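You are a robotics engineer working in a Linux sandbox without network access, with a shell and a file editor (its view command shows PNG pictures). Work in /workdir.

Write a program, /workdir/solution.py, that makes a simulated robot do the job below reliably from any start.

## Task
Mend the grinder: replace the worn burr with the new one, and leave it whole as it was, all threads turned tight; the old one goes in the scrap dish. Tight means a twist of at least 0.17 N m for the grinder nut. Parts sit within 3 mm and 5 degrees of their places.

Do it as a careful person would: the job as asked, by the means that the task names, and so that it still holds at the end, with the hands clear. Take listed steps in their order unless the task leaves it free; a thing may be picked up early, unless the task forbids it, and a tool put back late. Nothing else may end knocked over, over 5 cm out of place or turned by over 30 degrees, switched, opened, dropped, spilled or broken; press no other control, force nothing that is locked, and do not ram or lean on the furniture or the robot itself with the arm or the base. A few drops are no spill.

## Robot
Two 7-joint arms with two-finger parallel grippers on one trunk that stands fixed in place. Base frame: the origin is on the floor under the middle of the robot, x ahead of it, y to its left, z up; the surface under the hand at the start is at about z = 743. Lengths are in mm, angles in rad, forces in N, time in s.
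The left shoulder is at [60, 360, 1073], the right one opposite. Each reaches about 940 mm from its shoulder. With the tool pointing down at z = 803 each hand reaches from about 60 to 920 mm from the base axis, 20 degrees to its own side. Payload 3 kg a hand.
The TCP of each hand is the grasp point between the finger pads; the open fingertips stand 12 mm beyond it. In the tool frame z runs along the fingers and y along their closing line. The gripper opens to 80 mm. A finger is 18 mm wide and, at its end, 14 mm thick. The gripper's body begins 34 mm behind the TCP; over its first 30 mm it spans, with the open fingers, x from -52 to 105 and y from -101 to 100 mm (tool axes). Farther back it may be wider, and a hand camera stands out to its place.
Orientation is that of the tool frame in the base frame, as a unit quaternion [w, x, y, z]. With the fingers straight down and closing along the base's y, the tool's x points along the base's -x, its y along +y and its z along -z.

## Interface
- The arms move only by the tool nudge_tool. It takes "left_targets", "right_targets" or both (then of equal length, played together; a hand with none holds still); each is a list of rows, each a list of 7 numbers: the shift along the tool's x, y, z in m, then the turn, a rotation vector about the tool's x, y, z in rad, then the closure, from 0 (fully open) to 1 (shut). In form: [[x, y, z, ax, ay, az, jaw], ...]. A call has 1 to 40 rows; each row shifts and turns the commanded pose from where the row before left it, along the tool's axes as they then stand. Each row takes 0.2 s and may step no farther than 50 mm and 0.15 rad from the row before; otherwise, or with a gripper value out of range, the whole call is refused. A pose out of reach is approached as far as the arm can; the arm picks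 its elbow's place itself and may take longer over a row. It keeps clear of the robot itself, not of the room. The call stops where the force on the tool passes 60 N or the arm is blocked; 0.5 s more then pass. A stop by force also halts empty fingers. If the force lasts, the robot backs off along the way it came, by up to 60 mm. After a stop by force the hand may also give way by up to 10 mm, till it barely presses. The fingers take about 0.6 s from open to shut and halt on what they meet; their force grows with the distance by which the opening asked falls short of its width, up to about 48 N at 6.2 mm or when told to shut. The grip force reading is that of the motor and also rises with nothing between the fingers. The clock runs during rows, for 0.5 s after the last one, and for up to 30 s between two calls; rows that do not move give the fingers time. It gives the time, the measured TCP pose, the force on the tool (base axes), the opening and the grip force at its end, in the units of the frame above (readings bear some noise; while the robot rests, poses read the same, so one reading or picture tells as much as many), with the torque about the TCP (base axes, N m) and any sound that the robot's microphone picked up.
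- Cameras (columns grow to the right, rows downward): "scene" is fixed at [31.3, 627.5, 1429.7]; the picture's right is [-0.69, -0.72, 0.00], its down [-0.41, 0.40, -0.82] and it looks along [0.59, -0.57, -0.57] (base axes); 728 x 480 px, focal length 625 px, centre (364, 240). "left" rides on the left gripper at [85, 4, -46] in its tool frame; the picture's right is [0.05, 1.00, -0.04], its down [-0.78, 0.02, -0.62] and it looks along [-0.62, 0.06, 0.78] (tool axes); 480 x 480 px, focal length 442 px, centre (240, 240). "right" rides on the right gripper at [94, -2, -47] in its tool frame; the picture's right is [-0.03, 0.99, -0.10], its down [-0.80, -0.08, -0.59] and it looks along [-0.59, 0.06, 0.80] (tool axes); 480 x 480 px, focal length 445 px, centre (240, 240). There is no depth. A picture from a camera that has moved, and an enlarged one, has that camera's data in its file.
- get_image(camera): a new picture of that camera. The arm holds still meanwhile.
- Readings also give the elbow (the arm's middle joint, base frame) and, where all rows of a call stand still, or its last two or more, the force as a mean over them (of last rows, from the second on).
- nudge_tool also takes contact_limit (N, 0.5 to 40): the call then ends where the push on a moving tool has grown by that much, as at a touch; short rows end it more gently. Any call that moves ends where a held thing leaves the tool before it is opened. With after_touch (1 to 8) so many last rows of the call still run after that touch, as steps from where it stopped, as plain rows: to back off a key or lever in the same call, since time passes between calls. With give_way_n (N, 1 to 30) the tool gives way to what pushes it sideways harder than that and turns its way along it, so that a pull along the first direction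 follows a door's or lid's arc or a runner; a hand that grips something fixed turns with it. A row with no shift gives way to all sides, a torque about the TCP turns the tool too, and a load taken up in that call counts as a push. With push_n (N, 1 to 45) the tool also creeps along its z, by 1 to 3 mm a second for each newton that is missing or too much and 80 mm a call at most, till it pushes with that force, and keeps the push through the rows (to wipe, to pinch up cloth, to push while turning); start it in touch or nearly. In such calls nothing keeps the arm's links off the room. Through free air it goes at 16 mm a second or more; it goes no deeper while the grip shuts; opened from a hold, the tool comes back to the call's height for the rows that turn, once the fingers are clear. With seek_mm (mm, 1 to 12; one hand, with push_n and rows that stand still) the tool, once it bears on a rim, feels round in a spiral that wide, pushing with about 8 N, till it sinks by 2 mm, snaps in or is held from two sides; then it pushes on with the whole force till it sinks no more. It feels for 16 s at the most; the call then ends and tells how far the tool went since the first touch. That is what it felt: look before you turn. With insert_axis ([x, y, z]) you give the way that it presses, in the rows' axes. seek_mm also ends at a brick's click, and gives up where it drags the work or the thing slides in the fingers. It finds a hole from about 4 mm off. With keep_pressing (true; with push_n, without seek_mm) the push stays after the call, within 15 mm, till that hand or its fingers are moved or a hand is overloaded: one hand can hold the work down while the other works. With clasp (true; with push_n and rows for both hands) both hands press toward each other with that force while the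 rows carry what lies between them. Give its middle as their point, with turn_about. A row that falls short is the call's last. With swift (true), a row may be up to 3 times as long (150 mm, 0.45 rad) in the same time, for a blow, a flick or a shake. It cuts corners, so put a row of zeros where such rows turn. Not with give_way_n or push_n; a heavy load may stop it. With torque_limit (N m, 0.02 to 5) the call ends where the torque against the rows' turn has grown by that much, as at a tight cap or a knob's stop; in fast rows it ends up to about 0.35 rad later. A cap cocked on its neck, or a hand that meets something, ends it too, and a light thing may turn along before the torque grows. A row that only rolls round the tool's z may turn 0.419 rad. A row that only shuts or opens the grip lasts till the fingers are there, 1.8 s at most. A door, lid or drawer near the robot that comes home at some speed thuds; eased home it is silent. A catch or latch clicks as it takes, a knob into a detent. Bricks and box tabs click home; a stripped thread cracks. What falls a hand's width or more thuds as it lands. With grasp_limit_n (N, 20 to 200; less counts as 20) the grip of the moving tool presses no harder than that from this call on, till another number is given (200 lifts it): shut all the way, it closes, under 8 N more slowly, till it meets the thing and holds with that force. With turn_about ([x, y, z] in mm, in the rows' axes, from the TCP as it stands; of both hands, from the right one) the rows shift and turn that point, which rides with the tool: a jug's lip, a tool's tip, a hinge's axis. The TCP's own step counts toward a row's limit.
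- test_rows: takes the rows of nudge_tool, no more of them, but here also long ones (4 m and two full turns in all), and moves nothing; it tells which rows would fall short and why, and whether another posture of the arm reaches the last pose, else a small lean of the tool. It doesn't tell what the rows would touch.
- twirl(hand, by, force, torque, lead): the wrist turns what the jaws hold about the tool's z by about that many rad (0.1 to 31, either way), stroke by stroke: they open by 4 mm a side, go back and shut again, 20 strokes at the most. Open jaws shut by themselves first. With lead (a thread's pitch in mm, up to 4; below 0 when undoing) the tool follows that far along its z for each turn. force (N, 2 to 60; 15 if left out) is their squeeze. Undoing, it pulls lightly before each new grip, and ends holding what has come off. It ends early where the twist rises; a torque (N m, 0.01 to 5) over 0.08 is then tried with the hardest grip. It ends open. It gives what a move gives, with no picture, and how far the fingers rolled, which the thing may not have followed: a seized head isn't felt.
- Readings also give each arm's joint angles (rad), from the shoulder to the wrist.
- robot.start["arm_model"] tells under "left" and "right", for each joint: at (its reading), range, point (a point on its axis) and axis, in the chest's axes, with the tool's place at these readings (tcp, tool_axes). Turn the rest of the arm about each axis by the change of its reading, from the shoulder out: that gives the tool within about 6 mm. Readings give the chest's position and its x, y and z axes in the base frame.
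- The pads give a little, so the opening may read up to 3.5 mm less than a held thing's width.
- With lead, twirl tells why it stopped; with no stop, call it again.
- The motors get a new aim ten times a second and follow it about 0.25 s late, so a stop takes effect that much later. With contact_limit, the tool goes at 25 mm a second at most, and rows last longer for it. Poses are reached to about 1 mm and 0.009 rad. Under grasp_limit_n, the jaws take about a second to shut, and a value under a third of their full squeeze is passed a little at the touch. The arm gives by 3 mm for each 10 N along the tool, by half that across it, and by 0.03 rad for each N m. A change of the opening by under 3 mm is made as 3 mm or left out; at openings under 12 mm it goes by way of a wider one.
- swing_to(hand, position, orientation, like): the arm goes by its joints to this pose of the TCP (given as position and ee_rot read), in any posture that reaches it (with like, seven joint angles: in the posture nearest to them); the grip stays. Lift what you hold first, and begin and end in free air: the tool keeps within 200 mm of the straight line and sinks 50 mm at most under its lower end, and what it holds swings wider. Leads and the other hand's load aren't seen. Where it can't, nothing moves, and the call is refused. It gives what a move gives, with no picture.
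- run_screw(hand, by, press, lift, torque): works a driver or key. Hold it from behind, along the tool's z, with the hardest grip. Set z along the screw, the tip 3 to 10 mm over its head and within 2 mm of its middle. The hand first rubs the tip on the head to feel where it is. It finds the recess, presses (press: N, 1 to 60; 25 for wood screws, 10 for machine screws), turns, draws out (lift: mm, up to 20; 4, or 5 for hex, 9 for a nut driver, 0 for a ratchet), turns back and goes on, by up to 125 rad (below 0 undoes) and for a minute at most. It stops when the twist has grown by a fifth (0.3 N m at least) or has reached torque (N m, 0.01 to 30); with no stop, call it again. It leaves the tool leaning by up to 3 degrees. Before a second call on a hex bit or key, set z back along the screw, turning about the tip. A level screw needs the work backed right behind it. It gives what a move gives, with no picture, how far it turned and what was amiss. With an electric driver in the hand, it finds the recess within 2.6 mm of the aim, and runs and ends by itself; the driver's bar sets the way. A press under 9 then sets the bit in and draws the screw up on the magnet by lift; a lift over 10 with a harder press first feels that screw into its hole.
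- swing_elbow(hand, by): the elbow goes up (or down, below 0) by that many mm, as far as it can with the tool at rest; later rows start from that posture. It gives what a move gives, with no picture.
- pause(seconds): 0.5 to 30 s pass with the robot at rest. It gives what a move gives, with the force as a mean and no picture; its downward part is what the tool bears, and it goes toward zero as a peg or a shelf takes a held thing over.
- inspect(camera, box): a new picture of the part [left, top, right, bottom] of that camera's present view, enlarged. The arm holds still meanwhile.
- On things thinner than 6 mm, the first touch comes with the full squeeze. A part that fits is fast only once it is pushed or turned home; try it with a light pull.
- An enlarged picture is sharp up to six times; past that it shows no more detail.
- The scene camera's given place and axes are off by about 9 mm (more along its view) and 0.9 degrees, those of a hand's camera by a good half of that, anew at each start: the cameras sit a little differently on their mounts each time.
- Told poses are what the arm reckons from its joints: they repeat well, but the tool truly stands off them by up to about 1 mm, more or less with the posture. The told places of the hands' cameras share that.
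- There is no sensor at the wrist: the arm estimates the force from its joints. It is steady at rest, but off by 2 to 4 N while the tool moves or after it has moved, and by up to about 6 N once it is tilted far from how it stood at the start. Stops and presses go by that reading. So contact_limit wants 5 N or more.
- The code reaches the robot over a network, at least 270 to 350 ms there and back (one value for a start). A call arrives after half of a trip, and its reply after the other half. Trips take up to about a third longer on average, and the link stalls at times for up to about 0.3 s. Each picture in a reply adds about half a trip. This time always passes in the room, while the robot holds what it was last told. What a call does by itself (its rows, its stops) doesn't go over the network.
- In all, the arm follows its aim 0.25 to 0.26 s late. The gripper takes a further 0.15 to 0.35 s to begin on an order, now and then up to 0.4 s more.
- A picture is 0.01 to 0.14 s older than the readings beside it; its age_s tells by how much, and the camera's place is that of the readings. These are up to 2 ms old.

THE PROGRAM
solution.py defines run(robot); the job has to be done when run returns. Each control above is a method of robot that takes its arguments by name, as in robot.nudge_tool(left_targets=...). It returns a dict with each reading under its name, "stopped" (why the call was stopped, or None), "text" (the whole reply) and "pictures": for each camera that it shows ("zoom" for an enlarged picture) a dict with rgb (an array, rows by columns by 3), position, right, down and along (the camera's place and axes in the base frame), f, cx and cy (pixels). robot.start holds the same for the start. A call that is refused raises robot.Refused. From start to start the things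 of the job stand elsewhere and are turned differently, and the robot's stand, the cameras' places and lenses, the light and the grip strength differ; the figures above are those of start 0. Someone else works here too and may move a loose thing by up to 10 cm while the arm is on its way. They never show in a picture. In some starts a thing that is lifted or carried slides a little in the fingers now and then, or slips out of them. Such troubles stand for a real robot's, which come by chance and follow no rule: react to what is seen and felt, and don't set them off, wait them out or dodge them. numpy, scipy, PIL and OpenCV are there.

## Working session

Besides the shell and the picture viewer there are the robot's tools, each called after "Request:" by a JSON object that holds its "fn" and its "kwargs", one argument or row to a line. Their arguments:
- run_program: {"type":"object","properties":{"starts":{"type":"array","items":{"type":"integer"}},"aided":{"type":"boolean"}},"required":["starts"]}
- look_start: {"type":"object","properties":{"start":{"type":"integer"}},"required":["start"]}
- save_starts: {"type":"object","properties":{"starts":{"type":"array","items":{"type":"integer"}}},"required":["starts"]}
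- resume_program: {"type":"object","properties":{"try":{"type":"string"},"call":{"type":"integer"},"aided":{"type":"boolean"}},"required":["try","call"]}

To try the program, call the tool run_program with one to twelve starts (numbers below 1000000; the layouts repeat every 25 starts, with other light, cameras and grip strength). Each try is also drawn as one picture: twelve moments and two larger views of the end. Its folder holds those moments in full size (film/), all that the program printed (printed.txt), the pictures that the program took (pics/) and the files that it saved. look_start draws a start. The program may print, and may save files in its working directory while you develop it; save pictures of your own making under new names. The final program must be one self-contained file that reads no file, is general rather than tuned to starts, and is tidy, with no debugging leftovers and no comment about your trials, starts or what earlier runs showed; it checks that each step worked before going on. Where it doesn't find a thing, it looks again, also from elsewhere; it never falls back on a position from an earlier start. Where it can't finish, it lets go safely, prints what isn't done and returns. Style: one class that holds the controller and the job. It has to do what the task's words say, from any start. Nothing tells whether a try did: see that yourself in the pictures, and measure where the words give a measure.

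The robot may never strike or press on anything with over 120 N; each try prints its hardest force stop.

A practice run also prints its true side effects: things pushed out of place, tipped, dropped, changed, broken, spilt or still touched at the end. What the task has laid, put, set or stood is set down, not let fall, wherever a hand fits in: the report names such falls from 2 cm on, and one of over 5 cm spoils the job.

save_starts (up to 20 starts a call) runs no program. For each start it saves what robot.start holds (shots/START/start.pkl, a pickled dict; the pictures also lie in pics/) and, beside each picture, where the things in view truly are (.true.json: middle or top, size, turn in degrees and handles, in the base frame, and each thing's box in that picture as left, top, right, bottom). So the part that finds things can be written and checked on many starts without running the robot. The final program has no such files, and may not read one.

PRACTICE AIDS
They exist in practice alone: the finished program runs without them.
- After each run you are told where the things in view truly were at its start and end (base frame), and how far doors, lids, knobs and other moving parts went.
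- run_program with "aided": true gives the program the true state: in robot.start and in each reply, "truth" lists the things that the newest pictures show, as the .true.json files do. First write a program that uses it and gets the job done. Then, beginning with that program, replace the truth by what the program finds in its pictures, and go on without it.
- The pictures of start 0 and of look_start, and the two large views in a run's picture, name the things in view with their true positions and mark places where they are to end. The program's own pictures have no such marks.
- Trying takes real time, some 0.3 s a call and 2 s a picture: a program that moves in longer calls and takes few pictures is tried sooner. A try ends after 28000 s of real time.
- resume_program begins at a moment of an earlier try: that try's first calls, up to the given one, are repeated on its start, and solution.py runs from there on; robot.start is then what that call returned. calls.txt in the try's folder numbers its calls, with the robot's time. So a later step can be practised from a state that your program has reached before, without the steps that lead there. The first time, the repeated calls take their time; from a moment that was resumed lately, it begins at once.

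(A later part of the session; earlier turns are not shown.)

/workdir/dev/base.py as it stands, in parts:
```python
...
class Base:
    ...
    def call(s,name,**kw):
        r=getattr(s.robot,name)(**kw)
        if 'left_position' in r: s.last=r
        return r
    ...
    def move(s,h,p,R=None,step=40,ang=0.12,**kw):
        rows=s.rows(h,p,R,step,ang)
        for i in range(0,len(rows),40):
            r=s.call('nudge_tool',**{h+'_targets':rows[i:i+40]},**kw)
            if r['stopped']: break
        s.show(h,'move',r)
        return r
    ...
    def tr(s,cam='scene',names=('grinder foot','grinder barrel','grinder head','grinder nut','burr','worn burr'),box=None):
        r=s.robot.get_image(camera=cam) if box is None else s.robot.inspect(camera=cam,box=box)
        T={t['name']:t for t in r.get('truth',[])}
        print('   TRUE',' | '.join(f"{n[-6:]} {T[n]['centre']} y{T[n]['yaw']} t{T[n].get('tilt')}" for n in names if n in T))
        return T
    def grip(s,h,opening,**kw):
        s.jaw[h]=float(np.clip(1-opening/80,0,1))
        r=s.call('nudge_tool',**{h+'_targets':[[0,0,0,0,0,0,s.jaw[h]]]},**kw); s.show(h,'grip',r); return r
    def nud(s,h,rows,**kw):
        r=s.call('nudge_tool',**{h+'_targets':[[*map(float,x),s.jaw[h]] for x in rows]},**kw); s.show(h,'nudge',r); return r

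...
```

Request:
{"fn": "resume_program", "kwargs": {
  "try": "015_start12",
  "call": 284,
  "aided": true
}}

```text
start 12: the program ran to its end; ended at 620 s after 14 calls; force stops 0; side effects: mill nut is still touched; picture: runs/016_start12/film.png
truly, at the start (base frame, mm): grinder foot middle [513.0, 28.0, 818.0], turned -41.0 degrees; burr middle [336.0, 95.0, 751.0], turned -8.0 degrees; grinder barrel middle [513.0, 28.0, 806.0], turned -41.0 degrees; grinder head middle [513.0, 28.0, 868.0], turned -41.0 degrees; grinder nut middle [513.0, 28.0, 897.0], turned -41.0 degrees; mill scrap top [521.0, 143.0, 742.0], turned -74.0 degrees; scrap dish middle [521.0, 143.0, 744.0], turned -74.0 degrees; box leaflet middle [913.0, -312.0, 874.0], turned -78.0 degrees; grinder leaflet middle [825.0, 114.0, 874.0], turned -78.0 degrees; spares dish middle [347.0, 82.0, 744.0], turned -67.0 degrees
truly, at the end (base frame, mm): grinder foot middle [509.0, 29.0, 818.0], turned 19.0 degrees; grinder barrel middle [509.0, 29.0, 806.0], turned 15.0 degrees; grinder head middle [510.0, 29.0, 868.0], turned 18.0 degrees; grinder nut middle [509.0, 29.0, 901.0], turned -73.0 degrees; worn burr middle [521.0, 155.0, 751.0], turned 19.0 degrees; mill scrap top [520.0, 149.0, 742.0], turned -75.0 degrees; scrap dish middle [520.0, 149.0, 744.0], turned -75.0 degrees; spares dish middle [347.0, 72.0, 744.0], turned -67.0 degrees; grinder leaflet middle [825.0, 114.0, 874.0], turned -78.0 degrees
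[595.2] nudge right pos [511.3, 29.1, 910.5] q [0.001, -0.525, 0.851, 0.0] F [-0.2, -0.2, 1.3] T [-0.05, 0.07, -0.14] open 32.3 0.1 J [-0.4  1.   1.4  2.  -1.1  1.2  0.3] 
[598.4] nudge right pos [511.1, 28.7, 910.6] q [0.001, 0.556, 0.831, 0.002] F [-1.5, -0.2, 1.0] T [-0.05, -0.09, -0.12] open 32.3 0.1 J [-0.5  1.5  1.6  1.9 -1.5  1.6 -3.6] 
[599.4] move right pos [509.4, 29.5, 905.5] q [0.001, 0.557, 0.83, 0.002] F [-1.3, -0.1, 0.8] T [0.02, -0.23, -0.16] open 32.3 0.0 J [-0.5  1.5  1.6  1.9 -1.5  1.6 -3.6] 
[600.8] grip right pos [509.6, 29.9, 906.4] q [0.001, 0.557, 0.83, 0.001] F [-0.4, -0.4, 1.1] T [0.16, -0.23, -0.11] open 22.4 59.2 J [-0.5  1.5  1.6  1.9 -1.5  1.6 -3.6] 
[604.5] nudge right pos [509.3, 29.4, 905.5] q [0.0, -0.523, 0.852, 0.0] F [-2.2, -3.4, 5.4] T [-0.08, -0.2, -0.09] open 22.4 59.1 J [-0.5  1.3  1.5  1.9 -1.3  1.4  0.3] 
   TRUE r foot [509.0, 30.0, 818.0] y20.0 t0 | r head [510.0, 30.0, 868.0] y19.0 t0 | er nut [509.0, 30.0, 901.0] y128.0 t0
[606.8] grip right pos [509.2, 29.4, 905.6] q [0.001, -0.522, 0.853, -0.001] F [-0.9, -0.4, 1.7] T [0.02, -0.17, -0.11] open 32.3 0.1 J [-0.5  1.3  1.5  1.9 -1.3  1.4  0.3] 
[609.6] nudge right pos [509.6, 30.3, 905.0] q [-0.003, 0.55, 0.835, 0.001] F [-1.5, -0.5, 1.3] T [0.08, -0.25, 0.0] open 32.3 0.1 J [-0.5  1.5  1.6  1.9 -1.5  1.6 -3.7] 
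[610.6] move right pos [510.3, 28.8, 904.8] q [-0.002, 0.555, 0.832, 0.001] F [-1.4, -0.7, 1.2] T [0.0, -0.19, -0.14] open 32.3 0.1 J [-0.5  1.5  1.6  1.9 -1.5  1.6 -3.6] 
[611.8] grip right pos [509.9, 28.8, 904.8] q [-0.002, 0.555, 0.832, 0.001] F [-1.9, -1.1, 1.4] T [0.0, -0.18, -0.18] open 22.8 59.3 J [-0.5  1.5  1.6  1.9 -1.5  1.6 -3.6] 
[616.2] nudge right pos [509.5, 30.1, 904.7] q [-0.002, 0.716, -0.698, 0.002] F [-1.1, -1.5, -0.1] T [0.2, -0.24, -0.1] open 22.8 59.1 J [-0.5  1.2  1.5  2.  -1.3  1.3 -0.2] STOP stopped in row 10 (right hand): the torque grew by the amount asked; t
   TRUE r foot [509.0, 29.0, 818.0] y19.0 t0 | r head [510.0, 29.0, 868.0] y18.0 t0 | er nut [509.0, 29.0, 901.0] y-73.0 t0
[618.4] pause right pos [509.6, 30.1, 904.7] q [-0.002, 0.716, -0.699, 0.002] F [-0.9, -1.6, -0.5] T [0.25, -0.24, -0.11] open 22.8 58.6 J [-0.5  1.2  1.5  2.  -1.3  1.3 -0.2] 
[620.2] pause right pos [509.6, 30.0, 904.8] q [-0.002, 0.716, -0.699, 0.002] F [-1.0, -1.5, -0.3] T [0.25, -0.25, -0.11] open 22.8 58.6 J [-0.5  1.2  1.5  2.  -1.3  1.3 -0.2]
```

```bash
cd /workdir; cut -c1-210 runs/016_start12/printed.txt | sed 's/| n burr.*//' | head -50; tail -3 runs/016_start12/calls.txt
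```

```text
[595.2] nudge right pos [511.3, 29.1, 910.5] q [0.001, -0.525, 0.851, 0.0] F [-0.2, -0.2, 1.3] T [-0.05, 0.07, -0.14] open 32.3 0.1 J [-0.4  1.   1.4  2.  -1.1  1.2  0.3] 
[598.4] nudge right pos [511.1, 28.7, 910.6] q [0.001, 0.556, 0.831, 0.002] F [-1.5, -0.2, 1.0] T [-0.05, -0.09, -0.12] open 32.3 0.1 J [-0.5  1.5  1.6  1.9 -1.5  1.6 -3.6] 
[599.4] move right pos [509.4, 29.5, 905.5] q [0.001, 0.557, 0.83, 0.002] F [-1.3, -0.1, 0.8] T [0.02, -0.23, -0.16] open 32.3 0.0 J [-0.5  1.5  1.6  1.9 -1.5  1.6 -3.6] 
[600.8] grip right pos [509.6, 29.9, 906.4] q [0.001, 0.557, 0.83, 0.001] F [-0.4, -0.4, 1.1] T [0.16, -0.23, -0.11] open 22.4 59.2 J [-0.5  1.5  1.6  1.9 -1.5  1.6 -3.6] 
[604.5] nudge right pos [509.3, 29.4, 905.5] q [0.0, -0.523, 0.852, 0.0] F [-2.2, -3.4, 5.4] T [-0.08, -0.2, -0.09] open 22.4 59.1 J [-0.5  1.3  1.5  1.9 -1.3  1.4  0.3] 
   TRUE r foot [509.0, 30.0, 818.0] y20.0 t0 | r head [510.0, 30.0, 868.0] y19.0 t0 | er nut [509.0, 30.0, 901.0] y128.0 t0
[606.8] grip right pos [509.2, 29.4, 905.6] q [0.001, -0.522, 0.853, -0.001] F [-0.9, -0.4, 1.7] T [0.02, -0.17, -0.11] open 32.3 0.1 J [-0.5  1.3  1.5  1.9 -1.3  1.4  0.3] 
[609.6] nudge right pos [509.6, 30.3, 905.0] q [-0.003, 0.55, 0.835, 0.001] F [-1.5, -0.5, 1.3] T [0.08, -0.25, 0.0] open 32.3 0.1 J [-0.5  1.5  1.6  1.9 -1.5  1.6 -3.7] 
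[610.6] move right pos [510.3, 28.8, 904.8] q [-0.002, 0.555, 0.832, 0.001] F [-1.4, -0.7, 1.2] T [0.0, -0.19, -0.14] open 32.3 0.1 J [-0.5  1.5  1.6  1.9 -1.5  1.6 -3.6] 
[611.8] grip right pos [509.9, 28.8, 904.8] q [-0.002, 0.555, 0.832, 0.001] F [-1.9, -1.1, 1.4] T [0.0, -0.18, -0.18] open 22.8 59.3 J [-0.5  1.5  1.6  1.9 -1.5  1.6 -3.6] 
[616.2] nudge right pos [509.5, 30.1, 904.7] q [-0.002, 0.716, -0.698, 0.002] F [-1.1, -1.5, -0.1] T [0.2, -0.24, -0.1] open 22.8 59.1 J [-0.5  1.2  1.5  2.  -1.3  1.3 -0.2] STOP stopped in row 10 (right hand):
   TRUE r foot [509.0, 29.0, 818.0] y19.0 t0 | r head [510.0, 29.0, 868.0] y18.0 t0 | er nut [509.0, 29.0, 901.0] y-73.0 t0
[618.4] pause right pos [509.6, 30.1, 904.7] q [-0.002, 0.716, -0.699, 0.002] F [-0.9, -1.6, -0.5] T [0.25, -0.24, -0.11] open 22.8 58.6 J [-0.5  1.2  1.5  2.  -1.3  1.3 -0.2] 
[620.2] pause right pos [509.6, 30.0, 904.8] q [-0.002, 0.716, -0.699, 0.002] F [-1.0, -1.5, -0.3] T [0.25, -0.25, -0.11] open 22.8 58.6 J [-0.5  1.2  1.5  2.  -1.3  1.3 -0.2] 
296 616.5 s get_image
297 618.4 s pause
298 620.2 s pause
```

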